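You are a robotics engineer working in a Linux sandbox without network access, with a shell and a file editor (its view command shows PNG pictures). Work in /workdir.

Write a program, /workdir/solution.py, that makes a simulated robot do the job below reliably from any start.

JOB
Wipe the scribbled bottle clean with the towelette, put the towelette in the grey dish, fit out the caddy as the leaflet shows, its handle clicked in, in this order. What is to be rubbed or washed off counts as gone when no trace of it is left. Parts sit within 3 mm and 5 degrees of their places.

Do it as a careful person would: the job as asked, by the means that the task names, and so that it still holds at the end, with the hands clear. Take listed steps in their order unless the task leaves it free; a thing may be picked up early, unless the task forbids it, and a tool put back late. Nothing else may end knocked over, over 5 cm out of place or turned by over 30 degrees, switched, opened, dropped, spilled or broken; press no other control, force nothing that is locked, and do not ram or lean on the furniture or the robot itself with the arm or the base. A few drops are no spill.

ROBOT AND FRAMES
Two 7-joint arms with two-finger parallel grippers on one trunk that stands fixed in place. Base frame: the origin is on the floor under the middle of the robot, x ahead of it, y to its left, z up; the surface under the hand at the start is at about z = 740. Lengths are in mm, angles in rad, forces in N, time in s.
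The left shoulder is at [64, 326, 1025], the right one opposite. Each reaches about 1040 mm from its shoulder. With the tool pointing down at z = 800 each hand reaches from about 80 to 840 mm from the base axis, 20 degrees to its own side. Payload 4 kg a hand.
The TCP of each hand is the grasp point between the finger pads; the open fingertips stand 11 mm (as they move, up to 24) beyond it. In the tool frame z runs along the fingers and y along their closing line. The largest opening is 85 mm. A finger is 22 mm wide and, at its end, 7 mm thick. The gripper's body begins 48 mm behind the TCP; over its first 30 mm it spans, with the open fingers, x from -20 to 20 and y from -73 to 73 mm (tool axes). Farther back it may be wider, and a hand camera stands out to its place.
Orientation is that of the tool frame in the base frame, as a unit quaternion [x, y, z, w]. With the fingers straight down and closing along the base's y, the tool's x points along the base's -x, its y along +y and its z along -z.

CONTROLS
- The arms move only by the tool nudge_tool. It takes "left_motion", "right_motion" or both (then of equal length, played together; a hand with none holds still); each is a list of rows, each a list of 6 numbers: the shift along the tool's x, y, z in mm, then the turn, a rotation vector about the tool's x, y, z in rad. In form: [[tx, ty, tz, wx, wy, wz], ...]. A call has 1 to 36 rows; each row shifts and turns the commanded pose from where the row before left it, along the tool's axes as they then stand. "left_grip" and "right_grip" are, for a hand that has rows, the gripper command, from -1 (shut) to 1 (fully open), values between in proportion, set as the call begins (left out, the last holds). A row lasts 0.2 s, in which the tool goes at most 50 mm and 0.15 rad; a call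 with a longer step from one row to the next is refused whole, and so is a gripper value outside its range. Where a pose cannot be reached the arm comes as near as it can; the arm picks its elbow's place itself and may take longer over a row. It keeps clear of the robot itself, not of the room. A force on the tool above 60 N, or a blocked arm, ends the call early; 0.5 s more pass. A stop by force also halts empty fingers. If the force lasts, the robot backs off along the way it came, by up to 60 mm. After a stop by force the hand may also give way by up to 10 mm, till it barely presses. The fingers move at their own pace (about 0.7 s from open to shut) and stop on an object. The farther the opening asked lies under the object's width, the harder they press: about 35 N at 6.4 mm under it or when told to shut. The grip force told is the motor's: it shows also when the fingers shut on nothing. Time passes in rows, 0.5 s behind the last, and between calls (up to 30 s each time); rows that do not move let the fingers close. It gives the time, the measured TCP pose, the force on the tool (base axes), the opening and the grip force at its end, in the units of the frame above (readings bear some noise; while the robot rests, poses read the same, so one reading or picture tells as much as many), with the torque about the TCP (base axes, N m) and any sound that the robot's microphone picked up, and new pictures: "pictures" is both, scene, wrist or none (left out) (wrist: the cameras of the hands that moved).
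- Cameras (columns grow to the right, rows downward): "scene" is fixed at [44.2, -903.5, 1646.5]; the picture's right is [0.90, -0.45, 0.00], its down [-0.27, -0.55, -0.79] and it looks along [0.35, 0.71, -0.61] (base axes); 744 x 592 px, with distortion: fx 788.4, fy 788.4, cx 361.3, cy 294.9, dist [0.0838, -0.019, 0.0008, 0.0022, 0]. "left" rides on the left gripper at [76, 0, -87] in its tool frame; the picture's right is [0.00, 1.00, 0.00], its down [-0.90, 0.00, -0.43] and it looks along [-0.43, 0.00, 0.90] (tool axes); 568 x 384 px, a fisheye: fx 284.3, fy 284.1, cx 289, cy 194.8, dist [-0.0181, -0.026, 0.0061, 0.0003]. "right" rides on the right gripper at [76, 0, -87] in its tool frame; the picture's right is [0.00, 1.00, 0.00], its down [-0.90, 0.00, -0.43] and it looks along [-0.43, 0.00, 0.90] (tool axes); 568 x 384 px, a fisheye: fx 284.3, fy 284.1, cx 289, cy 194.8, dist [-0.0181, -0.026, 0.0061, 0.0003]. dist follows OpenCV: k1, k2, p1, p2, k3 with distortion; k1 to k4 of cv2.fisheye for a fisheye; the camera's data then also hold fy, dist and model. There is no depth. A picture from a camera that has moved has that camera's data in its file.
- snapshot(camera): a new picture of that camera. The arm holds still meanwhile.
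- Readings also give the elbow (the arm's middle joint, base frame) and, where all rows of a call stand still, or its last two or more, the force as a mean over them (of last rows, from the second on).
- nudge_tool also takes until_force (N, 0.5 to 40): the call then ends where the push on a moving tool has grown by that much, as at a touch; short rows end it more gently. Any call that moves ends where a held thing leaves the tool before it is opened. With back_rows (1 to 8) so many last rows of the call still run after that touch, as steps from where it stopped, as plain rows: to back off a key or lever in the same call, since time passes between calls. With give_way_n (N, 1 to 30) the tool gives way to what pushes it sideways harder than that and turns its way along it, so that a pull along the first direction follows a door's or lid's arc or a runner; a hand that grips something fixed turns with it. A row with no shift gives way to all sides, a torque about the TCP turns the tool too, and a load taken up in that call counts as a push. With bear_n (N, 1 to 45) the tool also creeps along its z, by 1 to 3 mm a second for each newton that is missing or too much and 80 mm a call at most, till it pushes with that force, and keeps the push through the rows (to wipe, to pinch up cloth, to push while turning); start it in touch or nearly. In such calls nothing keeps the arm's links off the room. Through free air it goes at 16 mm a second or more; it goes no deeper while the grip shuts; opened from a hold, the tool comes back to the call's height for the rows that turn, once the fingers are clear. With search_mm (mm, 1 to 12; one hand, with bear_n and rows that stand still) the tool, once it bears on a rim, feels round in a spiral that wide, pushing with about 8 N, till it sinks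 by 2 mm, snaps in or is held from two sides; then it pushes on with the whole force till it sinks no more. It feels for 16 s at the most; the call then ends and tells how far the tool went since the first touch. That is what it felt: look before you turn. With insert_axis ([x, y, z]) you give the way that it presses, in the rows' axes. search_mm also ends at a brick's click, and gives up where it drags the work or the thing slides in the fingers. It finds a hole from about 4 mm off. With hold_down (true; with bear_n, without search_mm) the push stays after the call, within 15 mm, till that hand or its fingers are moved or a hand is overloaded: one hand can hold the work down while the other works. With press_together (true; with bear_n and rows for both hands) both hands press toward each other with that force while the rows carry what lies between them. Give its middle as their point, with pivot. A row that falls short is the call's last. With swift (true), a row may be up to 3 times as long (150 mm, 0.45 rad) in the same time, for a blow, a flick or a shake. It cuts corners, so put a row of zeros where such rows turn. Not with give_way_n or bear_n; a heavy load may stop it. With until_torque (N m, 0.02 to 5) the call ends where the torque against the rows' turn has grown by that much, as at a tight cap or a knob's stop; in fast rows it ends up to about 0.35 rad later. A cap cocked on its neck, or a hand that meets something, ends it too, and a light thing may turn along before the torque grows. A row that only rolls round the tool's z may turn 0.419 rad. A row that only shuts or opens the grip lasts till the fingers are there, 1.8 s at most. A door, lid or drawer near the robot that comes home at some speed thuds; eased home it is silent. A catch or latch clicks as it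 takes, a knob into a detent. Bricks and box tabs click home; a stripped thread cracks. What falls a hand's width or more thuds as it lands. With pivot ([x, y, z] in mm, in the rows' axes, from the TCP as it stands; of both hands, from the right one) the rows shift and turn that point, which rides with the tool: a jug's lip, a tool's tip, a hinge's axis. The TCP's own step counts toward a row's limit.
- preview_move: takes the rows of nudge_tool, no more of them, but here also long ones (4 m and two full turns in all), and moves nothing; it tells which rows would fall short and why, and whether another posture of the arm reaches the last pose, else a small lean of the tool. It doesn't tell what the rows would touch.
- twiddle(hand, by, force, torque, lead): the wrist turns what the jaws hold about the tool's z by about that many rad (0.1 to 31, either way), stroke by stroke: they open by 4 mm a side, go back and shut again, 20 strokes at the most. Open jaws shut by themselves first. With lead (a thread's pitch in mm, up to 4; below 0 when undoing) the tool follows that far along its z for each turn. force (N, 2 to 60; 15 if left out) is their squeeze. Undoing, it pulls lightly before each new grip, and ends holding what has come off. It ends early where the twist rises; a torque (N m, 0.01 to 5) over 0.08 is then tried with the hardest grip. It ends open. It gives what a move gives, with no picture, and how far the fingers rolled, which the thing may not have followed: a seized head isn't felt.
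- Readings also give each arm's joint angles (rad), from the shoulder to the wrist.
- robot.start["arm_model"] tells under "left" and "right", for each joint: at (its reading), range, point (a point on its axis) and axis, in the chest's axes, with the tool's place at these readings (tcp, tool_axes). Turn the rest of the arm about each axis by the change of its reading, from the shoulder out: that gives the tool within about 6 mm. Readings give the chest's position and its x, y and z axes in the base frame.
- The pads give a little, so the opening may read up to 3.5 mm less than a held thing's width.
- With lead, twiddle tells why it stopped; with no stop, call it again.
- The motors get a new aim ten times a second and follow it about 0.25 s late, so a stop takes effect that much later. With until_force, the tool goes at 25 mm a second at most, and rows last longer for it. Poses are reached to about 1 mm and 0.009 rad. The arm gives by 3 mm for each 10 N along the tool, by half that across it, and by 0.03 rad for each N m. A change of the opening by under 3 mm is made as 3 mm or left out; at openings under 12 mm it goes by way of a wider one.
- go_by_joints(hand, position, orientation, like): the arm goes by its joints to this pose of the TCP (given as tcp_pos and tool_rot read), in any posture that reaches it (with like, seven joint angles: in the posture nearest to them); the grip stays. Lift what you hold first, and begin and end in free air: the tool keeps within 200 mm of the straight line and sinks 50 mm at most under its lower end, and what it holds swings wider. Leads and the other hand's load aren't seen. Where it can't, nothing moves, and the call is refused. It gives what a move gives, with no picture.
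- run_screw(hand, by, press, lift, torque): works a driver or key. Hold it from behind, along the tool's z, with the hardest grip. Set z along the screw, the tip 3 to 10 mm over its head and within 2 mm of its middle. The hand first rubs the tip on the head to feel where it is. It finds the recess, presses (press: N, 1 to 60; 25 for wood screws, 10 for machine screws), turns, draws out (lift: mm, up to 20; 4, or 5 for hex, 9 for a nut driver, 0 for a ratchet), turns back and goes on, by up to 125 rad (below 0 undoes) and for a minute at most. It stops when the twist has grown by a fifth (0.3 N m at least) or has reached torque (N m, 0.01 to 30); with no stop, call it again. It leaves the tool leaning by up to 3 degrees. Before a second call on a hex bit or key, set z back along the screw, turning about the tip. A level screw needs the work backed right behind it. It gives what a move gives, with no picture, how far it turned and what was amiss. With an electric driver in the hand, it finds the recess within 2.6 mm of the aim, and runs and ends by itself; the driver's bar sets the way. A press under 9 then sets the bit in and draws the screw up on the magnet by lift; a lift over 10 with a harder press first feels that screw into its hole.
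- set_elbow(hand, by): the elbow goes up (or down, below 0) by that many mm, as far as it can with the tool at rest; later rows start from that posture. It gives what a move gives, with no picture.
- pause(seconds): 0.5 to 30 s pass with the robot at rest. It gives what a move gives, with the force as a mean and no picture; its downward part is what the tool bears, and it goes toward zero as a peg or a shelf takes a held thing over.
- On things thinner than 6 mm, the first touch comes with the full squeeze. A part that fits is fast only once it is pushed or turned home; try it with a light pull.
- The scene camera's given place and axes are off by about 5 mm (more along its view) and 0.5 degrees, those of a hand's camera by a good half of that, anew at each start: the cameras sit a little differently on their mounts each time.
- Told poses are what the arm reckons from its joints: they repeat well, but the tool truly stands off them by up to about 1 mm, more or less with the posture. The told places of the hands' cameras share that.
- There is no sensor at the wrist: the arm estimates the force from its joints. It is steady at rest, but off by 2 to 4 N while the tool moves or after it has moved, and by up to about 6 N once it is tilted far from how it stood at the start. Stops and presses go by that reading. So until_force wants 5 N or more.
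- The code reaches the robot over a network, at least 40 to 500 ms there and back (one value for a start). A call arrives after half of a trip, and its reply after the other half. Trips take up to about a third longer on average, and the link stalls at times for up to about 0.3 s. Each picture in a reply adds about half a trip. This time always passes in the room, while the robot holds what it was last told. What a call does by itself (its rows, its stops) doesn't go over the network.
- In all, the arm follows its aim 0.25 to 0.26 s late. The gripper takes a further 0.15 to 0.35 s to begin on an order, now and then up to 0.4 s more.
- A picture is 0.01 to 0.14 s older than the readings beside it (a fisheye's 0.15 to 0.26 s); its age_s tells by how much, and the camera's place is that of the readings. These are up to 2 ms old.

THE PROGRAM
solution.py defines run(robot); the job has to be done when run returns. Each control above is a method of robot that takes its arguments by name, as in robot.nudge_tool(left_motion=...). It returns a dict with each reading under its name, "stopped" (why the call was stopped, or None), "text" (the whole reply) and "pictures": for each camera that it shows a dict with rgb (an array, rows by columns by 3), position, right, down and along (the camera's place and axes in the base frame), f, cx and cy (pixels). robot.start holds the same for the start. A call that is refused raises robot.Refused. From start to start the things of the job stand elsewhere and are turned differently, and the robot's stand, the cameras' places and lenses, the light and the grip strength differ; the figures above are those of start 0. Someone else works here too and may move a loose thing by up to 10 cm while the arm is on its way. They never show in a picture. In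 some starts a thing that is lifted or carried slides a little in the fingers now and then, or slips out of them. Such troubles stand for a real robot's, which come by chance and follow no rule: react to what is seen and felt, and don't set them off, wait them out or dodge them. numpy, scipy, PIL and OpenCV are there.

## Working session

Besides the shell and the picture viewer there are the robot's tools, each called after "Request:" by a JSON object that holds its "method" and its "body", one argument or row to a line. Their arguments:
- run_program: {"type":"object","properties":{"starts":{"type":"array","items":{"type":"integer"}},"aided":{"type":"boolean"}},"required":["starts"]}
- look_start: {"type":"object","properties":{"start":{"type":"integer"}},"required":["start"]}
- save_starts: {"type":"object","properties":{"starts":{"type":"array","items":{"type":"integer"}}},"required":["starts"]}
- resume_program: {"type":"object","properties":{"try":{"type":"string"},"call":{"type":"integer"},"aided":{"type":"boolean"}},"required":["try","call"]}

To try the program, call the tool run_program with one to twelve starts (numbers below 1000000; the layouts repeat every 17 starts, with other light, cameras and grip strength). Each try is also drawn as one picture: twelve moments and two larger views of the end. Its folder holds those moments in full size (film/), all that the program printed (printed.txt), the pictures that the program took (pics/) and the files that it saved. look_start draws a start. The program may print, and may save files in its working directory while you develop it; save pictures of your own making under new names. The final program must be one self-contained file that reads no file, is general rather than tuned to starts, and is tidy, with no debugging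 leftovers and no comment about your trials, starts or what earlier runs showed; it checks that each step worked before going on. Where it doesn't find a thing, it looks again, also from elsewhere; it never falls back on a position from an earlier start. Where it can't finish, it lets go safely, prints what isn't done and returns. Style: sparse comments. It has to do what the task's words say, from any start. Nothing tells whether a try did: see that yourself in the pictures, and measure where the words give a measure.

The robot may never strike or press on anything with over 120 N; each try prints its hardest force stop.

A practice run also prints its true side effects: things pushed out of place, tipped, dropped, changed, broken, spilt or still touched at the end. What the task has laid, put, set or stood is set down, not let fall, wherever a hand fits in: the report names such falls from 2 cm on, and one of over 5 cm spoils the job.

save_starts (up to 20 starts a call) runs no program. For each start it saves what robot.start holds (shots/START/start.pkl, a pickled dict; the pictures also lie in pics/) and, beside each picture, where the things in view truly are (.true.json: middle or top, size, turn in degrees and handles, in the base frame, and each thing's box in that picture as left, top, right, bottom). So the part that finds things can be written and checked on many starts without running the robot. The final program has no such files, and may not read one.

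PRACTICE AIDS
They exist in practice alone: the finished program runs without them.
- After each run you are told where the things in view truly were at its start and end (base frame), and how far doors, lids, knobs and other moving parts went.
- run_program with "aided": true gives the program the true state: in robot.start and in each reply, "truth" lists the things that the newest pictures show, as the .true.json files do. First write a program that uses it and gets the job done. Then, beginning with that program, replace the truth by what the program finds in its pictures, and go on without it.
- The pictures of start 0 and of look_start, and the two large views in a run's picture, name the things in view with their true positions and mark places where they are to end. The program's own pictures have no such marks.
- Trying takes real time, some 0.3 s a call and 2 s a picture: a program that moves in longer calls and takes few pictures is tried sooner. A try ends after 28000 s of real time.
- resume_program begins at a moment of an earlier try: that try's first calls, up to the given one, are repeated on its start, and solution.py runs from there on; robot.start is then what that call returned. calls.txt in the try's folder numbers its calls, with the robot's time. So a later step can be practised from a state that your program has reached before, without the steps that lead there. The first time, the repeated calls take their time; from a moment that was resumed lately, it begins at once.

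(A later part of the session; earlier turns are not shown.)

```bash
cd /workdir/dev; cat src/00_geom.py src/10_motion.py
```

```text
"""Wipes the scribbled bottle, puts the towelette away and fits out the toiletry caddy."""
import copy
import math

import cv2
import numpy as np
from scipy import ndimage
from scipy.sparse.csgraph import dijkstra
from scipy.spatial import ConvexHull, KDTree
from scipy.spatial.transform import Rotation

TABLE = 740.0
UP = np.array([0.0, 0.0, 1.0])
DOWN = np.diag([-1.0, 1.0, -1.0, 1.0])


class Trouble(Exception):
    """A step did not work; it may be tried again."""


class NoWay(Trouble):
    """There is no free way for an arm."""


class GiveUp(Exception):
    """The job cannot be finished."""


# ---------------------------------------------------------------- geometry

def unit(v):
    v = np.asarray(v, float)
    return v / np.maximum(np.linalg.norm(v, axis=-1, keepdims=True), 1e-12)


def wrap(angle, period=2 * math.pi):
    return (angle + period / 2) % period - period / 2


def shift(x, y=None, z=None):
    T = np.eye(4)
    T[:3, 3] = x if y is None else (x, y, z)
    return T


def turn(x, y=None, z=None):
    T = np.eye(4)
    T[:3, :3] = cv2.Rodrigues(np.array(x if y is None else (x, y, z), float))[0]
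    return T


def upright(x, y, z, yaw):
    return shift(x, y, z) @ turn(0, 0, yaw)


def frame(point, x, z):
    T = shift(point)
    T[:3, :3] = np.c_[x, np.cross(z, x), z]
    return T


def stacked(rotations, points):
    poses = np.tile(np.eye(4), (len(points), 1, 1))
    poses[:, :3, :3], poses[:, :3, 3] = rotations.as_matrix(), points
    return poses


def inverse(T):
    out = np.eye(4)
    out[:3, :3] = T[:3, :3].T
    out[:3, 3] = -T[:3, :3].T @ T[:3, 3]
    return out


def carry(T, points):
    """Points carried by a pose, or by each of a stack of poses."""
    points = np.asarray(points, float)
    if T.ndim == 2:
        return points @ T[:3, :3].T + T[:3, 3]
    return points @ T[:, :3, :3].transpose(0, 2, 1) + T[:, None, :3, 3]


def rotvec(T):
    return Rotation.from_matrix(T[..., :3, :3]).as_rotvec()


def gap(A, B):
    """Distance and angle between two poses."""
    D = inverse(A) @ B
    return np.linalg.norm(D[:3, 3]), np.linalg.norm(rotvec(D))


def raised(T, dz):
    return shift(0, 0, dz) @ T


def turned_in_place(T, vector):
    return shift(T[:3, 3]) @ turn(vector) @ shift(-T[:3, 3]) @ T


def between(A, B, t):
    out = A @ turn(t * rotvec(inverse(A) @ B))
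    out[:3, 3] = A[:3, 3] + t * (B[:3, 3] - A[:3, 3])
    return out


def lean_and_yaw(T):
    """Splits an orientation into a yaw and, after it, a turn about a level axis."""
    axis = np.cross(UP, T[:3, 2])
    lean = unit(axis) * math.atan2(np.linalg.norm(axis), T[2, 2])
    rest = turn(-lean) @ T
    return lean, math.atan2(rest[1, 0], rest[0, 0])


def yaw_of(T):
    return lean_and_yaw(T)[1]


def tilt_of(T):
    return math.acos(np.clip(T[2, 2], -1, 1))


def heading(angle):
    return np.array([math.cos(angle), math.sin(angle), 0.0])


def hanging(point, yaw, lean=(0, 0, 0)):
    """A tool pose: fingers down, turned by yaw, then leant."""
    return shift(point) @ turn(lean) @ turn(0, 0, yaw) @ DOWN


def box_distance(points, box):
    """Signed distance to a box (middle, half sizes, radius of its upright edges)."""
    middle, half, radius = box
    q = np.abs(points - middle) - half
    flat = q[..., :2] + radius
    side = np.linalg.norm(np.maximum(flat, 0), axis=-1) + np.minimum(flat.max(-1), 0) - radius
    top = q[..., 2]
    return np.hypot(np.maximum(side, 0), np.maximum(top, 0)) + np.minimum(np.maximum(side, top), 0)


def ball_gaps(balls, others):
    """The gap between each ball and the nearest of the others; both come as middles and radii."""
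    (points, radii), (middles, sizes) = balls, others
    squares = (points ** 2).sum(1)[:, None] + (middles ** 2).sum(1) - 2 * points @ middles.T
    return (np.sqrt(np.maximum(squares, 0)) - sizes).min(1) - radii


def block(x, y, z, radius=0.0):
    """A box from its ranges along the three axes."""
    low, high = np.array([x, y, z], float).T
    return (low + high) / 2, (high - low) / 2, radius


# ---------------------------------------------------------------- the arms

UPPER_ARM, FOREARM, HAND_LENGTH = 420.8, 314.5, 309.5
FULL_OPENING = 85.3
ROW_MM, ROW_RAD = 47.0, 0.142


def tip_reach(opening):
    """How far the fingertips stand beyond the TCP."""
    return math.sqrt(57.15 ** 2 - (opening / 2 - 5.1) ** 2) - 32.0


def hand_balls(opening):
    """Balls (x, y, z, radius) that fill the gripper, its camera and the wrist."""
    w, tip = opening / 2, tip_reach(opening)
    knuckle = np.array([w + 23, tip - 49])
    crank = np.array([np.interp(opening, (0, 38, 85), v) for v in ((55, 61, 62), (-63, -71, -85))])
    finger = [(x, w + 3.5, tip - 3.5, 3.5) for x in (-7.5, 0, 7.5)]
    finger += [(x, w + 6.5, tip - s, 6.5) for x in (-5, 5) for s in (12, 20, 28, 36)]
    finger += [(x, *(knuckle + t * (crank - knuckle)), 8.5) for x in (-4, 4) for t in (0, .33, .66, 1)]
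    finger += [(x, w + 9 + t * (4 - w), tip - 46 - t * (tip + 38), 8) for x in (-10, 10) for t in (0, .3, .6)]
    finger += [(0, 12, -63, 15), (0, 22, -84, 20), (0, 24, -116, 14), (21, 12, -116, 14), (-21, 12, -116, 14),
               (62, 28, -157, 22)]
    middle = [(82, 0, -99, 20), (52, 0, -116, 11), (62, 0, -157, 22), (-42, 0, -98, 21), (0, 0, -135, 39),
              (0, 0, -172, 41), (0, 0, -212, 41), (0, 0, -255, 46), (0, 0, -305, 55)]
    finger = np.array(finger)
    return np.vstack([finger, finger * (1, -1, 1, 1), middle])


def limb_balls(shoulder, elbow, wrist):
    steps = np.linspace(0, 1, 6)[:-1, None]
    points = np.concatenate([a[..., None, :] + steps * (b - a)[..., None, :]
                             for a, b in ((np.broadcast_to(shoulder, elbow.shape), elbow), (elbow, wrist))], -2)
    return points, np.full(points.shape[-2], 58.0)


def posture(shoulder, poses):
    """Wrist, elbow (raised), reach, wrist bend and wrist roll for a stack of tool poses."""
    z = poses[:, :3, 2]
    wrist = poses[:, :3, 3] - HAND_LENGTH * z
    reach = np.linalg.norm(wrist - shoulder, axis=1)
    out = (wrist - shoulder) / reach[:, None]
    span = np.minimum(reach, UPPER_ARM + FOREARM - 0.1)
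    along = (UPPER_ARM ** 2 - FOREARM ** 2 + span ** 2) / (2 * span)
    height = np.sqrt(np.maximum(UPPER_ARM ** 2 - along ** 2, 0))
    elbow = shoulder + along[:, None] * out + height[:, None] * unit(UP - out * out[:, 2:])
    fore = np.einsum('ni,nij->nj', unit(wrist - elbow), poses[:, :3, :3])
    return wrist, elbow, reach, np.arccos(np.clip(fore[:, 2], -1, 1)), np.arctan2(fore[:, 1], fore[:, 0])


def resampled(keys, speed=1.0):
    """One pose a row along a chain of poses, eased in and out."""
    lengths = [max(d / ROW_MM, a / ROW_RAD) for d, a in (gap(A, B) for A, B in zip(keys, keys[1:]))]
    marks = np.concatenate([[0], np.cumsum(lengths)])
    steps = []
    while sum(steps) < marks[-1] or not steps:
        n = len(steps) + 1
        steps = [min(speed, 0.3 * (min(i, n - 1 - i) + 1)) for i in range(n)]
    poses = []
    for s in np.cumsum(steps) * marks[-1] / sum(steps):
        i = min(np.searchsorted(marks, s, side='right') - 1, len(lengths) - 1)
        poses.append(between(keys[i], keys[i + 1], min((s - marks[i]) / max(lengths[i], 1e-9), 1.0)))
    return poses


def state_of(T):
    """A tool pose as position, yaw and the lean in the yawed frame."""
    lean, yaw = lean_and_yaw(T @ DOWN)
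    return np.array([*T[:3, 3], yaw, *carry(turn(0, 0, -yaw), lean)[:2]])


def poses_of(states):
    spins = Rotation.from_rotvec(states[:, 3:4] * UP) * Rotation.from_rotvec(np.c_[states[:, 4:], np.zeros(len(states))])
    return stacked(spins, states[:, :3]) @ DOWN


class Hand:
    """One arm: readings, moves, and the search for free ways."""

    def __init__(self, cell, side):
        self.cell, self.side = cell, side
        start = cell.robot.start
        foot = start['arm_model'][side]['point'][0]
        self.shoulder = np.array(start['chest position']) + (foot[0], foot[1], 0)
        self.sign = 1 if side == 'left' else -1
        self.aim = self.at
        self.load = None
        self.grasp = None
        self.hold = None
        self.pinch = 0.0
        self.busy = False
        self.astray = False
        self.wary = False

    def reading(self, name):
        return self.cell.reply[f'{self.side}_{name}']

    @property
    def at(self):
        T = shift(self.reading('tcp_pos'))
        T[:3, :3] = Rotation.from_quat(self.reading('tool_rot')).as_matrix()
        return T

    @property
    def opening(self):
        return self.reading('opening')

    @property
    def force(self):
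        return np.array(self.reading('wrist_force'))

    @property
    def other(self):
        return self.cell.right if self.side == 'left' else self.cell.left

    def bearing(self, point):
        return math.atan2(point[1] - self.shoulder[1], point[0] - self.shoulder[0])

    def send(self, poses, width=None, **options):
        """Runs one row for each pose. Returns why it stopped, if it did."""
        for first in range(0, len(poses), 36):
            rows = []
            for T in poses[first:first + 36]:
                step = inverse(self.aim) @ T
                rows.append([round(float(v), 5) for v in (*step[:3, 3], *rotvec(step))])
                self.aim = T
            order = {f'{self.side}_motion': rows}
            if width is not None:
                order[f'{self.side}_grip'] = float(np.clip(2 * width / FULL_OPENING - 1, -1, 1))
            reply = self.cell.call('nudge_tool', **order, **options)
            why = reply['stopped'] or ('out of reach' in reply['text'] and 'out of reach')
            distance, angle = gap(self.aim, self.at)
            if why or distance > 2.2 or angle > 0.02:
                self.aim = self.at
            if why:
                return why
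        return None

    def line(self, *keys, speed=1.0, **options):
        """Goes straight from pose to pose, slowing down at each."""
        legs = zip((self.aim, *keys), keys)
        return self.send([T for leg in legs for T in resampled(leg, speed)], **options)

    def move(self, *keys, **options):
        why = self.line(*keys, **options)
        if why:
            raise Trouble(f'the {self.side} hand was stopped: {why}')

    def grip(self, width):
        self.send([self.aim], width)

    def settle(self, goal, mm=0.7, rad=0.005, tries=4):
        """Corrects the pose until the reading is that near to the goal."""
        for _ in range(tries):
            distance, angle = gap(self.at, goal)
            if distance <= mm and angle <= rad:
                return
            self.aim = between(self.aim, self.at, 0.5) if distance > 1.2 or angle > 0.009 else self.aim
            self.line(goal)

    def holding(self):
        """Whether the load is still between the fingers."""
        if self.reading('finger_force') < 8:
            self.send([self.aim] * 4)
        return self.opening > 0.45 * self.pinch

    def insist(self):
        if not self.holding():
            raise Trouble(f'the {self.load.name} has slipped out of the {self.side} hand')

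    def mind_elbow(self):
        sag = posture(self.shoulder, self.at[None])[1][0, 2] - self.reading('elbow')[2]
        if sag > 50:
            self.cell.call('set_elbow', hand=self.side, by=float(sag))

    def raise_elbow(self, goal):
        """Goes to a pose by the joints, into the posture that the planning assumes."""
        _, _, _, bend, roll = posture(self.shoulder, goal[None])
        like = [-self.sign * self.bearing(goal[:3, 3]), 0.3, 0.0, 1.4, 0.0, bend[0], -self.sign * roll[0]]
        self.cell.call('go_by_joints', hand=self.side, position=goal[:3, 3].tolist(),
                       orientation=Rotation.from_matrix(goal[:3, :3]).as_quat().tolist(),
                       like=[float(v) for v in like])
        self.aim = goal if gap(goal, self.at)[0] < 3 else self.at

    def balls(self, loaded=True):
        """Middles and radii of balls that fill this arm and its load as they stand."""
        T, hand = self.at, self.outline(self.opening, self.load if loaded else None, self.grasp)
        limb, radii = limb_balls(self.shoulder, np.array(self.reading('elbow')), carry(T, (0, 0, -HAND_LENGTH)))
        return np.vstack([carry(T, hand[:, :3]), limb]), np.concatenate([hand[:, 3], radii])

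    @staticmethod
    def outline(opening, load=None, grasp=None):
        balls = hand_balls(opening)
        if load is None:
            return balls
        return np.vstack([balls, np.c_[carry(inverse(grasp), load.balls[:, :3]), load.balls[:, 3]]])

    def slack(self, poses):
        """How far each pose is from the arm's limits; below 0 it is beyond them."""
        _, _, reach, bend, roll = posture(self.shoulder, poses)
        return np.min([(729 - reach) / 100, (reach - 290) / 100, 1.97 - bend, bend - 0.3, 2.85 - np.abs(roll)], 0)

    def swept(self, poses, opening, load=None, grasp=None):
        """Middles and radii of balls that fill this arm and its load at all of the poses."""
        balls = self.outline(opening, load, grasp)
        wrist, elbow = posture(self.shoulder, poses)[:2]
        limb, limb_radii = limb_balls(self.shoulder, elbow, wrist)
        points = np.concatenate([carry(poses, balls[:, :3]), limb[:, 3:]], 1)
        return points.reshape(-1, 3), np.tile(np.concatenate([balls[:, 3], limb_radii[3:]]), len(poses))

    def room(self, poses, opening, load=None, grasp=None, ignore=(), apart=25.0):
        """The free distance round the arm, and its load, at each pose. The other arm counts as so much nearer."""
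        balls = self.swept(poses, opening, load, grasp)
        free = np.minimum(self.cell.distance(*balls, (load, self.load, self.other.load, *ignore)), 80.0)
        if apart is not None:
            free = np.minimum(free, ball_gaps(balls, self.other.balls(self.other.load not in (load, *ignore))) - apart)
        return free.reshape(len(poses), -1).min(1)

    def unwound(self, states):
        """The states with their yaws on the branch on which the wrist's roll stays within its range."""
        states = np.array(states)
        wrist, _, _, _, roll = posture(self.shoulder, poses_of(states))
        level = np.arctan2(*(wrist - self.shoulder).T[1::-1]) + math.pi + roll
        states[:, 3] = level + wrap(states[:, 3] - level)
        return states

    def waypoints(self, a, b, count):
        """States to go by: over both ends at several heights, and scattered along the way."""
        rng = np.random.default_rng(count)
        states = [np.r_[p[:2], z, q[3:]] for p in (a, b) for q in (a, b)
                  for z in (p[2] + 25, *np.arange(min(a[2], b[2]) + 45, 1150, 45)) if z > p[2]]
        hub = self.shoulder + (390, -self.sign * 130, 0)
        share, turned, leant, drawn, rise = rng.random((5, count, 1))
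        points = a[:3] + share * (b[:3] - a[:3]) + rng.normal(size=(count, 3)) * (90, 90, 0)
        points += drawn ** 3 * (hub - points) + rise ** 3 * (1150 - points[:, 2:]) * UP
        turns = a[3:] + turned * (b[3:] - a[3:])
        turns[:, 1:] *= np.clip(3 * leant - 1, 0, 1)
        turns[count // 2:] += rng.normal(size=(count - count // 2, 3)) * (0.6, 0.25, 0.25)
        return self.unwound(np.vstack([*states, np.c_[points, turns]]))

    def route(self, start, goal, opening, load=None, grasp=None, apart=25.0):
        """The legs of a short free way within reach, or None. A load gets room to slide down, if there is any."""
        roomy = load and self.way(start, goal, (opening, load, grasp), apart, 38.0, 0.5, (110,))
        return roomy or self.way(start, goal, (opening, load, grasp), apart, 14.0, 0.12, (70, 260))

    def way(self, start, goal, burden, apart, margin, ramp, counts):
        a, b = self.unwound([state_of(start), state_of(goal)])
        tight = self.room(np.array([start, goal]), *burden, apart=apart) - 1.5
        least = min(0.0, self.slack(np.array([start, goal])).min() - 0.02)

        def passable(poses):
            away = np.linalg.norm(poses[:, None, :3, 3] - (a[:3], b[:3]), axis=-1)
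            wanted = np.minimum((tight + np.maximum(0.12 * away, ramp * (away - 25))).min(1), margin)
            return self.room(poses, *burden, apart=apart) >= wanted

        def leg(p, q):
            n = math.ceil(max(np.linalg.norm(q[:3] - p[:3]) / 16, np.linalg.norm(q[3:] - p[3:]) / 0.09, 1))
            poses = poses_of(np.linspace(p, q, n + 1))
            if self.slack(poses).min() < least or np.abs(np.diff(posture(self.shoulder, poses)[4])).max() > 1:
                return None
            return poses if passable(poses[n // 8::max(n // 4, 1)]).all() and passable(poses).all() else None

        direct = leg(a, np.r_[b[:3], a[3] + wrap(b[3] - a[3]), b[4:]])
        if direct is not None:
            return [direct]
        for count in counts:
            states = self.waypoints(a, b, count)
            states = states[self.slack(poses_of(states)) >= least]
            states = np.vstack([a, b, states[passable(poses_of(states))] if len(states) else states])
            length = np.linalg.norm(states[:, None, :3] - states[:, :3], axis=-1) / ROW_MM
            angle = np.linalg.norm(states[:, None, 3:] - states[:, 3:], axis=-1) / ROW_RAD
            height = np.maximum(states[:, 2] - min(a[2], b[2]), 0) * (burden[1] is not None) / 160
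            cost = (np.maximum(length, angle) + 0.3 * length) * (1 + height + height[:, None]) + 1.5
            legs = {}
            while len(legs) < 3 * count:
                total, before = dijkstra(cost, indices=0, return_predecessors=True)
                chain = [1]
                if not np.isfinite(total[chain[0]]):
                    break
                while chain[0]:
                    chain.insert(0, before[chain[0]])
                steps = list(zip(chain, chain[1:]))
                for i, j in steps:
                    if (i, j) not in legs:
                        legs[i, j] = leg(states[i], states[j])
                    if legs[i, j] is None:
                        cost[i, j] = cost[j, i] = 0
                        break
                else:
                    return [legs[step] for step in steps]
        return None

    def travel(self, goal, width=None):
        """Goes to a pose along a free way; the other arm makes room unless it is at work."""
        burden = max(self.opening, width or 0), self.load, self.grasp
        apart = 0.0 if self.other.busy else 25.0
        can_yield = not (self.other.busy or self.other.parked)
        cramped = self.room(goal[None], *burden)[0] < min(14, self.room(goal[None], *burden, apart=None)[0])
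        way = None if cramped and can_yield else self.route(self.aim, goal, *burden, apart)
        if way is None and can_yield:
            self.other.park()
            way = self.route(self.aim, goal, *burden, apart)
        if way is None:
            raise NoWay(f'no free way for the {self.side} hand')
        self.follow(way, width)

    def claim(self, poses, opening, ignore):
        """Has the other arm make room if it is in the way of these poses."""
        free = [self.room(poses, opening, ignore=ignore, apart=apart).min() for apart in (8.0, None)]
        if free[0] < min(free[1], 0):
            self.other.park()

    def follow(self, way, width=None):
        why = self.send([T for leg in way for T in resampled(leg)], width)
        if why:
            raise Trouble(f'the {self.side} hand was stopped: {why}')

    @property
    def rest(self):
        return hanging(self.shoulder + (370, self.sign * 130, 45), -self.sign * 1.6)

    @property
    def parked(self):
        return np.linalg.norm(self.at[:3, 3] - self.rest[:3, 3]) < 30

    def park(self):
        if self.parked:
            return
        point = self.rest[:3, 3]
        roll = posture(self.shoulder, self.aim[None])[4][0]
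        goals = [hanging(point, self.bearing(point) + math.pi + float(np.clip(roll, -2, 2)))]
        if self.load is not None:
            goals.insert(0, shift(point - self.aim[:3, 3]) @ self.aim)
        for goal in goals:
            way = self.slack(goal[None])[0] > 0 and self.route(self.aim, goal, self.opening, self.load, self.grasp)
            if way:
                return self.follow(way)
        raise NoWay(f'the {self.side} hand cannot get out of the way')
```

```bash
cd /workdir/dev; cat src/20_things.py src/22_grasps.py src/25_palette.py
```

```text
# ---------------------------------------------------------------- the things

WOOD, PALE, TEAL, PURPLE, YELLOW, BROWN, GREEN, CREAM, PINK, BLUE, SKY, DARK, FLOOR, PRINT = range(14)
FLIP = turn(0, 0, math.pi)
CADDY_FLOOR, HANDLE_SEAT, LUG_TOP = 3.8, 52.0, 70.0

# How far a pose may be off: shifts along x, y, z and turns about them.
STANDING = np.array([20, 20, 0.3, 0.003, 0.003, 0.5])
IN_SLOT = np.array([3, 2, 0.3, 0.06, 0.003, 0.03])
IN_CADDY = np.array([5, 5, 2, 0.04, 0.04, 0.15])
IN_COMPARTMENT = np.array([20, 20, 0.5, 0.01, 0.01, 0.5])
IN_HAND = np.array([2, 0.4, 3, 0.012, 0.05, 0.035])
SWINGING = np.array([0.3, 0.2, 1.5, 0.002, 0.04, 0.003])
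LOOSE = np.array([12, 12, 12, 0.25, 0.25, 0.25])


def loft(*sections, x=0.0):
    """Rings round the z axis from rows (z, half x, half y, corner x, corner y, colour of the band after it)."""
    angles = (np.arange(24) + 0.5) * math.pi / 12
    way = np.c_[np.cos(angles), np.sin(angles)]
    rings = [np.c_[np.sign(way) * (hx - rx, hy - ry) + way * (rx, ry) * 1.005 + (x, 0), np.full(24, z)]
             for z, hx, hy, rx, ry, _ in sections]
    return np.array(rings), np.array([[s[-1]] * 24 for s in sections[:-1]])


def solid(*sections, roundness=(1, 1), x=0.0):
    """A closed loft from rows (z, half x, half y, colour)."""
    (low, _, _, first), (high, _, _, last) = sections[0], sections[-1]
    rows = ((low, 0.01, 0.01, first), *sections, (high, 0.01, 0.01, last))
    return loft(*[(z, hx, hy, roundness[0] * hx, roundness[1] * hy, colour) for z, hx, hy, colour in rows], x=x)


def tray(hx, hy, corner, height, wall, floor, colour, draft=0.0):
    rows = ((0, draft), (height, 0), (height, wall), (floor, wall + draft))
    walls = [(z, hx - d, hy - d, corner - d / 2, corner - d / 2, colour) for z, d in rows]
    return loft((0, *[0.01] * 4, colour), *walls, (floor, *[0.01] * 4, colour))


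def tray_boxes(hx, hy, height, wall, floor):
    sides = [block((-hx + 3, hx - 3), sorted((s * hy, s * (hy - wall))), (0, height)) for s in (1, -1)]
    ends = [block(sorted((s * hx, s * (hx - wall))), (-hy + 3, hy - 3), (0, height)) for s in (1, -1)]
    return [*sides, *ends, block((-hx + 3, hx - 3), (-hy + 3, hy - 3), (0, floor))]


def pipe(path):
    """A round bar in the xz plane from rows (x, z, direction, radius, colour)."""
    angles = np.arange(16)[:, None] * math.pi / 8
    rings = [(x, 0, z) + r * (np.cos(angles) * (math.sin(a), 0, -math.cos(a)) + np.sin(angles) * (0, 1, 0))
             for x, z, a, r, _ in path]
    return np.array(rings), np.array([[row[-1]] * 16 for row in path[:-1]])


def column(hx, hy, z0, z1, radius=None):
    return block((-hx, hx), (-hy, hy), (z0, z1), min(hx, hy) if radius is None else radius)


class Thing:
    """A rigid thing: boxes for keeping clear of it, and a coloured surface for finding it."""

    def __init__(self, name, boxes, parts, samples=170):
        self.name, self.boxes = name, boxes
        self.pose = None
        self.since = 0
        self.play = STANDING
        self.doubted = False
        self.vouched = False
        self.front_known = False
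        self.grasps = []
        self.rests = [np.eye(4)]
        self.round = False
        self.colour = WOOD
        self.parts = parts
        low, high = np.min([m - h for m, h, _ in boxes], 0), np.max([m + h for m, h, _ in boxes], 0)
        self.middle, self.half = (low + high) / 2, (high - low) / 2
        self.balls = np.vstack([self.filling(*box) for box in boxes])
        if parts:
            self.mesh(parts, samples)

    @staticmethod
    def filling(middle, half, _):
        radius = min(half.min(), 11.0)
        axes = [np.linspace(radius - h, h - radius, 1 + math.ceil((h - radius) / 9)) for h in half]
        grid = np.stack(np.meshgrid(*axes), -1).reshape(-1, 3)
        return np.c_[grid + middle, np.full(len(grid), radius)]

    def mesh(self, parts, samples):
        quads, edges = [], []
        for rings, colours in parts:
            ahead = np.roll(rings, -1, 1)
            a, b, c, d = rings[:-1], ahead[:-1], ahead[1:], rings[1:]
            cross = np.cross(c - a, d - b) / 2
            face = np.dstack([unit(cross), colours])
            quads.append(np.dstack([a, b, c, d, face, np.linalg.norm(cross, axis=-1)]).reshape(-1, 17))
            edges.append(np.dstack([a, d, face, np.roll(face, 1, 1)]).reshape(-1, 14))
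            edges.append(np.dstack([c[:-1], d[:-1], face[1:], face[:-1]]).reshape(-1, 14))
        quads, edges = np.vstack(quads), np.vstack(edges)
        areas = np.cumsum(quads[:, 16])
        quads = quads[np.searchsorted(areas, (np.arange(samples) + 0.5) * areas[-1] / samples)]
        u, v = (np.arange(samples)[:, None] * (0.7549, 0.5698) % 1).T[..., None]
        a, b, c, d = quads[:, :12].reshape(-1, 4, 3).transpose(1, 0, 2)
        self.points = (a + u * (b - a)) * (1 - v) + (d + u * (c - d)) * v
        self.normals, self.colours = quads[:, 12:15], quads[:, 15].astype(int)
        self.colour = np.bincount(self.colours).argmax()
        self.patch = areas[-1] / samples
        lengths = np.linalg.norm(edges[:, 3:6] - edges[:, :3], axis=1)
        bent = (np.abs(edges[:, 6:10] - edges[:, 10:]).max(1) > 0.01) & (lengths > 0.3)
        counts = np.ceil(lengths / 6).astype(int) * bent
        shares = np.concatenate([(np.arange(n) + 0.5) / n for n in counts if n])[:, None]
        edges = np.repeat(edges, counts, 0)
        run = edges[:, 3:6] - edges[:, :3]
        self.edge_points = edges[:, :3] + shares * run
        self.edge_runs = run / np.repeat(counts, counts)[:, None]
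        self.edge_faces = edges[:, 6:].reshape(-1, 2, 4)

    def distance(self, points):
        return np.min([box_distance(points, box) for box in self.boxes], 0)

    @property
    def centre(self):
        return carry(self.pose, self.middle)

    @property
    def pivot(self):
        """A level frame under the thing's middle."""
        low = carry(self.pose, self.edge_points)[:, 2].min()
        return upright(*self.centre[:2], low, yaw_of(self.pose))

    @property
    def freedom(self):
        """The play for refining the pose; an outline does not tell how a round bottle is turned."""
        return self.play * (1, 1, 1, 1, 1, 0.002 if self.round and tilt_of(self.pose) < 0.3 else 1)

    def moved(self, pose, since, play):
        self.pose, self.since, self.play = pose, since, play
        self.doubted = self.vouched = False


def bottle(name, boxes, parts, round_=False):
    thing = Thing(name, boxes, parts)
    thing.round = round_
    hy = thing.half[1]
    thing.rests += [shift(0, 0, hy) @ turn(s * math.pi / 2, 0, 0) for s in (1, -1)]
    return thing


def make_bottles():
    squarish = (0.62, 0.95)
    conditioner = bottle('conditioner bottle', [column(27, 16, 0, 106, 11), column(14, 14, 106, 132)], [
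        solid((0, 26, 15, PURPLE), (2, 27, 16, PURPLE), (95, 27, 16, PURPLE), (101, 25.6, 15.6, PURPLE),
              (105.5, 22, 15, PURPLE), (108, 16, 14, PURPLE), roundness=squarish),
        solid((108, 13.8, 13.8, DARK), (130, 13.8, 13.8, DARK), (132, 12.3, 12.3, DARK))])
    rings, colours = solid((0, 17.6, 17.6, GREEN), (2, 19, 19, GREEN), (39, 19, 19, GREEN), (73, 19, 19, GREEN),
                           (98, 19, 19, GREEN), (103, 17, 17, GREEN), (106, 11.5, 11.5, CREAM),
                           (128, 11.5, 11.5, CREAM))
    colours[3, 14:21] = CREAM
    oil = bottle('hair oil', [column(19, 19, 0, 104), column(11.5, 11.5, 104, 128)], [(rings, colours)], True)
    foam = bottle('bath foam', [column(28, 16, 0, 100, 11), column(25, 15, 100, 126, 11)], [
        solid((0, 27, 15, YELLOW), (2, 28, 16, YELLOW), (90, 28, 16, YELLOW), (100.5, 25.5, 15, BROWN),
              (124, 23.2, 14.3, BROWN), (126, 21.7, 13, BROWN), roundness=squarish)])
    tube = bottle('hand cream', [column(16.5, 16.5, 0, 20), column(21, 16, 20, 65), column(23.5, 10, 65, 95),
                                 column(25, 5, 95, 120)], [
        solid((0, 16.3, 16.3, PALE), (17, 16.3, 16.3, PINK), (45, 18, 14.5, PINK), (80, 21.5, 8.8, PINK),
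              (120, 24.3, 1.2, PINK))])
    deodorant = bottle('deodorant', [column(25, 15, 0, 112, 13)], [
        solid((0, 23.5, 13.5, BLUE), (3, 25, 15, BLUE), (90, 25, 15, BLUE), (104, 23.5, 14.4, BLUE),
              (112, 21.5, 13, BLUE))])
    talc = bottle('talc', [column(22, 22, 0, 114)], [
        solid((0, 20.5, 20.5, PALE), (3, 22, 22, PALE), (90, 22, 22, PALE), (96, 20, 20, SKY),
              (112, 20, 20, SKY), (114, 18.6, 18.6, SKY))], True)
    return conditioner, oil, foam, tube, deodorant, talc


def make_divider(name, half):
    thin = (0.002, 0.1)
    thing = Thing(name, [column(half, 1.5, 0, 56, 0), column(19, 1.5, 56, 76, 0)],
                  [solid((0, half, 1.5, PALE), (56, half, 1.5, PALE), roundness=thin),
                   solid((56, 20, 1.5, PALE), (76, 17, 1.5, PALE), roundness=thin)])
    thing.rests = [shift(0, 0, 1.5) @ turn(math.pi / 2, 0, 0)]
    return thing


def make_handle():
    up, arch = math.pi / 2, np.linspace(0, math.pi / 2, 7)
    side = [(124.5, 0, up, 0.1, TEAL), (124.5, 0, up, 3, TEAL), (124.5, 18, up, 3.7, TEAL), (124.5, 18, up, 6, TEAL),
            *[(84.5 + 40 * math.cos(a), 90 + 40 * math.sin(a), up + a, 6, TEAL) for a in arch],
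            (50, 130, 2 * up, 6, PALE), (50, 130, 2 * up, 8.4, PALE)]
    back = [(-x, z, 4 * up - a, r, before[-1]) for (x, z, a, r, _), before in zip(side, side[:1] + side)][::-1]
    boxes = [block((-52, 52), (-8.9, 8.9), (121, 139)), block((-102, 102), (-6.5, 6.5), (123, 136.5))]
    for s in (1, -1):
        boxes += [block(sorted((s * a, s * b)), (-r, r), z, r) for a, b, r, z in (
            (118, 131, 6.5, (18, 106)), (120.8, 128.2, 3.7, (0, 18)), (112, 126, 6.5, (106, 120)),
            (101, 117, 6.5, (117, 131)))]
    thing = Thing('handle', boxes, [pipe(side + back)], 220)
    thing.rests = [shift(0, 0, 5.5) @ turn(math.pi / 2 - 0.026, 0, 0)]
    return thing


def make_caddy():
    lugs = [solid((38, 7.1, 7.1, TEAL), (70, 7.1, 7.1, TEAL), x=x) for x in (-124.5, 124.5)]
    boxes = [block((x - 7, x + 7), (-7, 7), (38, 70), 7) for x in (-124.5, 124.5)]
    return Thing('caddy', tray_boxes(117.5, 73, 70, 3.3, 3.8) + boxes,
                 [tray(117.2, 73.1, 11, 70, 3.3, 3.8, TEAL, 0.8), *lugs], 260)


def make_dish():
    return Thing('dish', tray_boxes(95, 72.5, 22, 4, 3), [tray(94.4, 72.2, 14, 22, 3, 3, PALE, 2.3)])


def make_stand():
    return Thing('stand', [column(136, 75, 0, 24, 8)], [])


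def make_kit(places):
    """The parts that wait in the stand, as one thing."""
    parts = [(carry(place, rings), colours) for thing, place in places.items() for rings, colours in thing.parts]
    parts = [(np.maximum(rings, (-np.inf, -np.inf, 24)), colours) for rings, colours in parts]
    return Thing('stand', [column(131, 68, 24, 145, 0)], parts, 500)


def make_towelette():
    return Thing('towelette', [column(63, 63, 0, 6, 0)],
                 [solid((0, 62, 62, PALE), (4, 62, 62, PALE), roundness=(0.1, 0.1))])


def make_bundle():
    """The towelette as it hangs from the fingers."""
    return Thing('bundle', [column(62, 45, 0, 30, 20), column(55, 25, 30, 60, 10)], [])


def make_leaflet():
    rings, colours = solid((0, 210, 0.5, PRINT), (307, 210, 0.5, PRINT), roundness=(0.002, 0.1))
    sheet = carry(shift(0, -96, 0) @ turn(-0.53, 0, 0), rings)
    steps = [block((-210, 210), (-96 + 15.5 * i, 96), (26.5 * i, 26.5 * (i + 1))) for i in range(10)]
    return Thing('leaflet', steps, [(sheet, colours)], 500)


# ---------------------------------------------------------------- grasps

SEAT, CARRY, WIPE = 'seat', 'carry', 'wipe'


class Grasp:
    """A tool pose in a thing's frame, with the thing's width between the pads and the job that it is fit for."""

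    def __init__(self, thing, pose, cost, role=SEAT, spare=14.0):
        self.pose, self.cost, self.role = pose, cost, role
        cloud = carry(inverse(pose), np.vstack([thing.edge_points + s * thing.edge_runs for s in (-0.3, 0, 0.3)]))
        self.width = 30.0
        for _ in range(2):
            tip = tip_reach(self.width)
            pinched = cloud[(np.abs(cloud[:, 0]) < 11) & (np.abs(cloud[:, 2] - tip + 18.5) < 18.5)]
            self.width = min(2 * np.abs(pinched[:, 1]).max(initial=0), 80.0)
        self.opening = min(self.width + spare, FULL_OPENING)
        swept = cloud[(np.abs(cloud[:, 0]) < 25) & (np.abs(cloud[:, 1]) < self.opening / 2 + 15)]
        self.run_in = float(np.clip(tip - swept[:, 2].min(initial=0) + 30, 65, 95))
        self.sound = 2 < self.width < 78
        self.failures = 0
        for opening, back in ((self.width, 0), (self.opening, 0), (self.opening, 20), (self.opening, 40)):
            balls = hand_balls(opening)
            balls = balls[balls[:, 2] < tip - (42 if opening == self.width else -9)]
            gaps = KDTree(cloud).query(balls[:, :3] - (0, 0, back))[0] - balls[:, 3]
            self.sound = self.sound and gaps.min() > 0.5


def from_above(z, spin, pitch, roll=0.0, x=0.0):
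    return shift(x, 0, z) @ turn(roll, 0, 0) @ turn(0, 0, spin) @ turn(0, pitch, 0) @ DOWN


def bottle_grasps(thing, height, cap=None):
    """From above or aslant at the given height of the TCP, lower down for a lying bottle, and by the cap."""
    spins = np.arange(0, 2 * math.pi, math.pi / (8 if thing.round else 2))
    pitches = np.array([0, 0.2, -0.2, 0.4, -0.4, 0.6, -0.6, 0.8, -0.8])
    for spin in spins:
        across = 0.0 if thing.round else 0.7 * abs(math.sin(spin))
        for pitch in pitches:
            yield Grasp(thing, from_above(height - 12 * abs(math.sin(pitch)), spin, pitch), across + abs(pitch))
        wide, thick = thing.half[:2] if across > 0.3 else thing.half[1::-1]
        for pitch, share in ((0.8, 1.4), (1.0, 1.4), (1.3, 1.4), (1.57, 1.4), (1.3, 1), (1.57, 1), (1.9, 1), (2.2, 1)):
            beyond = tip_reach(2 * wide) + (11 * abs(math.cos(pitch)) - min(thick, 20) + 4) / math.sin(pitch)
            for side in (1, -1):
                pose = from_above(share * thing.half[2], spin, side * pitch) @ shift(0, 0, -max(beyond, 0))
                yield Grasp(thing, pose, across + pitch, CARRY)
    for spin in np.arange(0, 2 * math.pi, math.pi / 6) if cap else ():
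        for pitch in pitches:
            z = cap + 25.5 * math.cos(pitch) + 11 * abs(math.sin(pitch))
            yield Grasp(thing, from_above(z, spin, pitch), 0.8 + 1.3 * abs(pitch))


def wiping_grasps(thing):
    """Across the width of the shoulders, with the hand's camera over the front."""
    for lean in (0.26, 0.42, 0.1):
        pose = from_above(98, math.pi / 2, 0, lean)
        yield Grasp(thing, pose, 0.5 + 3 * abs(lean - 0.26), WIPE)


def divider_grasps(thing):
    """By the edges of the tab, by the faces, and across the plate when it lies flat."""
    length = thing.half[0]
    for side in (1, -1):
        for pitch in (0, 0.15, -0.15, 0.3, -0.3, 0.45, -0.45, 0.6, -0.6):
            pose = from_above(59.5, side * math.pi / 2, pitch) @ shift(0, 0, -tip_reach(39))
            yield Grasp(thing, pose, abs(pitch))
        spin = (1 - side) * math.pi / 2
        for pitch in (0, 0.35, -0.35):
            yield Grasp(thing, from_above(74, spin, pitch), 1 + abs(pitch))
        for x in (length - 20, 20 - length):
            for z, pitch in ((56, 0), (44, math.copysign(0.8, x)), (28, math.copysign(1.57, x)), (0, math.pi)):
                yield Grasp(thing, from_above(z, spin, pitch, x=x), 2, CARRY)
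        for x in sorted({0, 56, -56, length - 14, 14 - length}):
            for roll in (math.pi / 2, -math.pi / 2):
                for depth in (1.0, 8.0):
                    pose = from_above(28 if x else 38, spin, 0, x=x)
                    pose = turned_in_place(pose, (roll, 0, 0)) @ shift(0, 0, depth - tip_reach(56 if x else 76))
                    yield Grasp(thing, pose, 1.5 + abs(x) / 200 - depth / 20, CARRY, 10)


def handle_grasps(thing):
    """Round the sleeve from any side, and by the bar next to it."""
    for spin in (0, math.pi):
        for roll in (0, 0.2, -0.2, 0.4, -0.4, 0.6, -0.6):
            for pitch in (0, 0.25, -0.25):
                pose = from_above(130, spin, pitch, roll) @ shift(0, 0, -8)
                yield Grasp(thing, pose, abs(roll) + 1.5 * abs(pitch), spare=18)
        for roll in (1.0, -1.0, 1.3, -1.3, 1.57, -1.57, 1.9, -1.9):
            for x in (0, 38, -38, 68, -68):
                for depth in (7.5, 15):
                    pose = from_above(130, spin, 0, roll, x) @ shift(0, 0, depth - tip_reach(18))
                    yield Grasp(thing, pose, 1.5 + abs(x) / 100 - depth / 30, CARRY)


def grasps_of(thing):
    tops = {'conditioner bottle': (108, 108.5), 'hair oil': (107, 106.5), 'bath foam': (119,), 'hand cream': (114,),
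            'deodorant': (105,), 'talc': (104,)}
    if thing.name in tops:
        grasps = list(bottle_grasps(thing, *tops[thing.name]))
        grasps += wiping_grasps(thing) if thing.name == 'conditioner bottle' else []
    else:
        grasps = handle_grasps(thing) if thing.name == 'handle' else divider_grasps(thing)
    return [grasp for grasp in grasps if grasp.sound]


# Colour classes as mixtures: class, weight, mean features, root of the inverse covariance.
PALETTE = [
    (WOOD, 3.78, 4.495, 0.277, 0.548, 6.91, 0.50, 1.29, 38.34, -26.35, 20.04),
    (WOOD, 0.97, 4.689, 0.217, 0.401, 5.02, 2.57, 2.50, 31.81, -16.39, 17.60),
    (WOOD, 0.25, 4.286, 0.221, 0.448, 4.49, 1.22, 1.93, 23.55, -23.88, 18.72),
    (PALE, 0.49, 5.193, -0.004, 0.084, 7.79, 1.68, 0.65, 37.15, -31.79, 27.67),
    (PALE, 0.64, 4.883, -0.054, 0.035, 5.79, -2.16, -0.03, 39.59, -19.31, 29.57),
    (PALE, 1.37, 4.584, 0.049, 0.166, 3.95, 1.35, 1.60, 25.59, -24.48, 27.16),
    (PALE, 0.60, 4.547, -0.151, 0.068, 3.90, -2.22, 1.53, 22.55, -7.55, 30.02),
    (TEAL, 0.60, 4.391, -0.506, 0.032, 4.62, -1.56, 0.23, 5.66, -5.74, 21.28),
    (TEAL, 1.40, 4.602, -0.664, -0.017, 4.19, -1.83, 0.30, 10.58, -6.14, 27.66),
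    (PURPLE, 0.24, 3.840, 0.231, -0.243, 2.76, 0.24, -0.40, 6.97, 6.30, 7.02),
    (PURPLE, 0.76, 3.785, 0.498, -0.391, 4.78, 2.82, 1.63, 13.09, 12.04, 7.37),
    (YELLOW, 0.96, 4.097, 0.196, 1.212, 4.87, 1.92, 2.35, 32.54, -9.22, 10.23),
    (YELLOW, 0.04, 3.831, 0.101, 0.465, 3.40, -4.41, -1.45, 17.34, -20.46, 7.52),
    (BROWN, 0.12, 3.869, 0.311, 0.534, 5.47, 2.46, 0.40, 26.43, -8.52, 11.83),
    (BROWN, 0.48, 4.348, 0.250, 0.341, 4.10, 5.53, 2.14, 31.74, -29.27, 23.28),
    (GREEN, 0.65, 3.818, -0.444, 0.614, 4.52, 2.09, 3.41, 13.98, -6.34, 18.72),
    (GREEN, 0.35, 4.013, -0.260, 0.576, 4.94, 1.07, 3.90, 8.31, -2.81, 14.19),
    (CREAM, 0.30, 4.952, 0.028, 0.210, 3.84, 0.75, 3.11, 28.46, -15.11, 29.36),
    (PINK, 0.86, 4.478, 0.349, 0.183, 5.23, 1.30, 2.88, 31.59, -7.56, 26.06),
    (PINK, 0.14, 4.421, 0.274, 0.169, 4.98, 0.01, 0.71, 25.84, -11.17, 22.40),
    (BLUE, 0.75, 4.042, -0.334, -0.379, 4.21, 0.76, 0.66, 10.45, -8.05, 22.51),
    (BLUE, 0.25, 4.237, -0.095, -0.234, 3.38, 0.71, -1.47, 11.47, -13.15, 17.40),
    (SKY, 0.40, 5.008, -0.159, -0.035, 5.26, -0.30, 0.40, 31.09, -18.09, 32.81),
    (DARK, 0.39, 3.551, -0.029, 0.051, 3.21, -0.36, 0.35, 24.40, -9.90, 21.09),
    (DARK, 0.31, 4.024, -0.144, 0.172, 3.05, -1.54, 2.17, 18.66, -5.35, 23.42),
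    (FLOOR, 0.30, 4.641, 0.018, 0.302, 5.49, -1.11, -0.31, 40.80, -23.47, 27.45),
]
```

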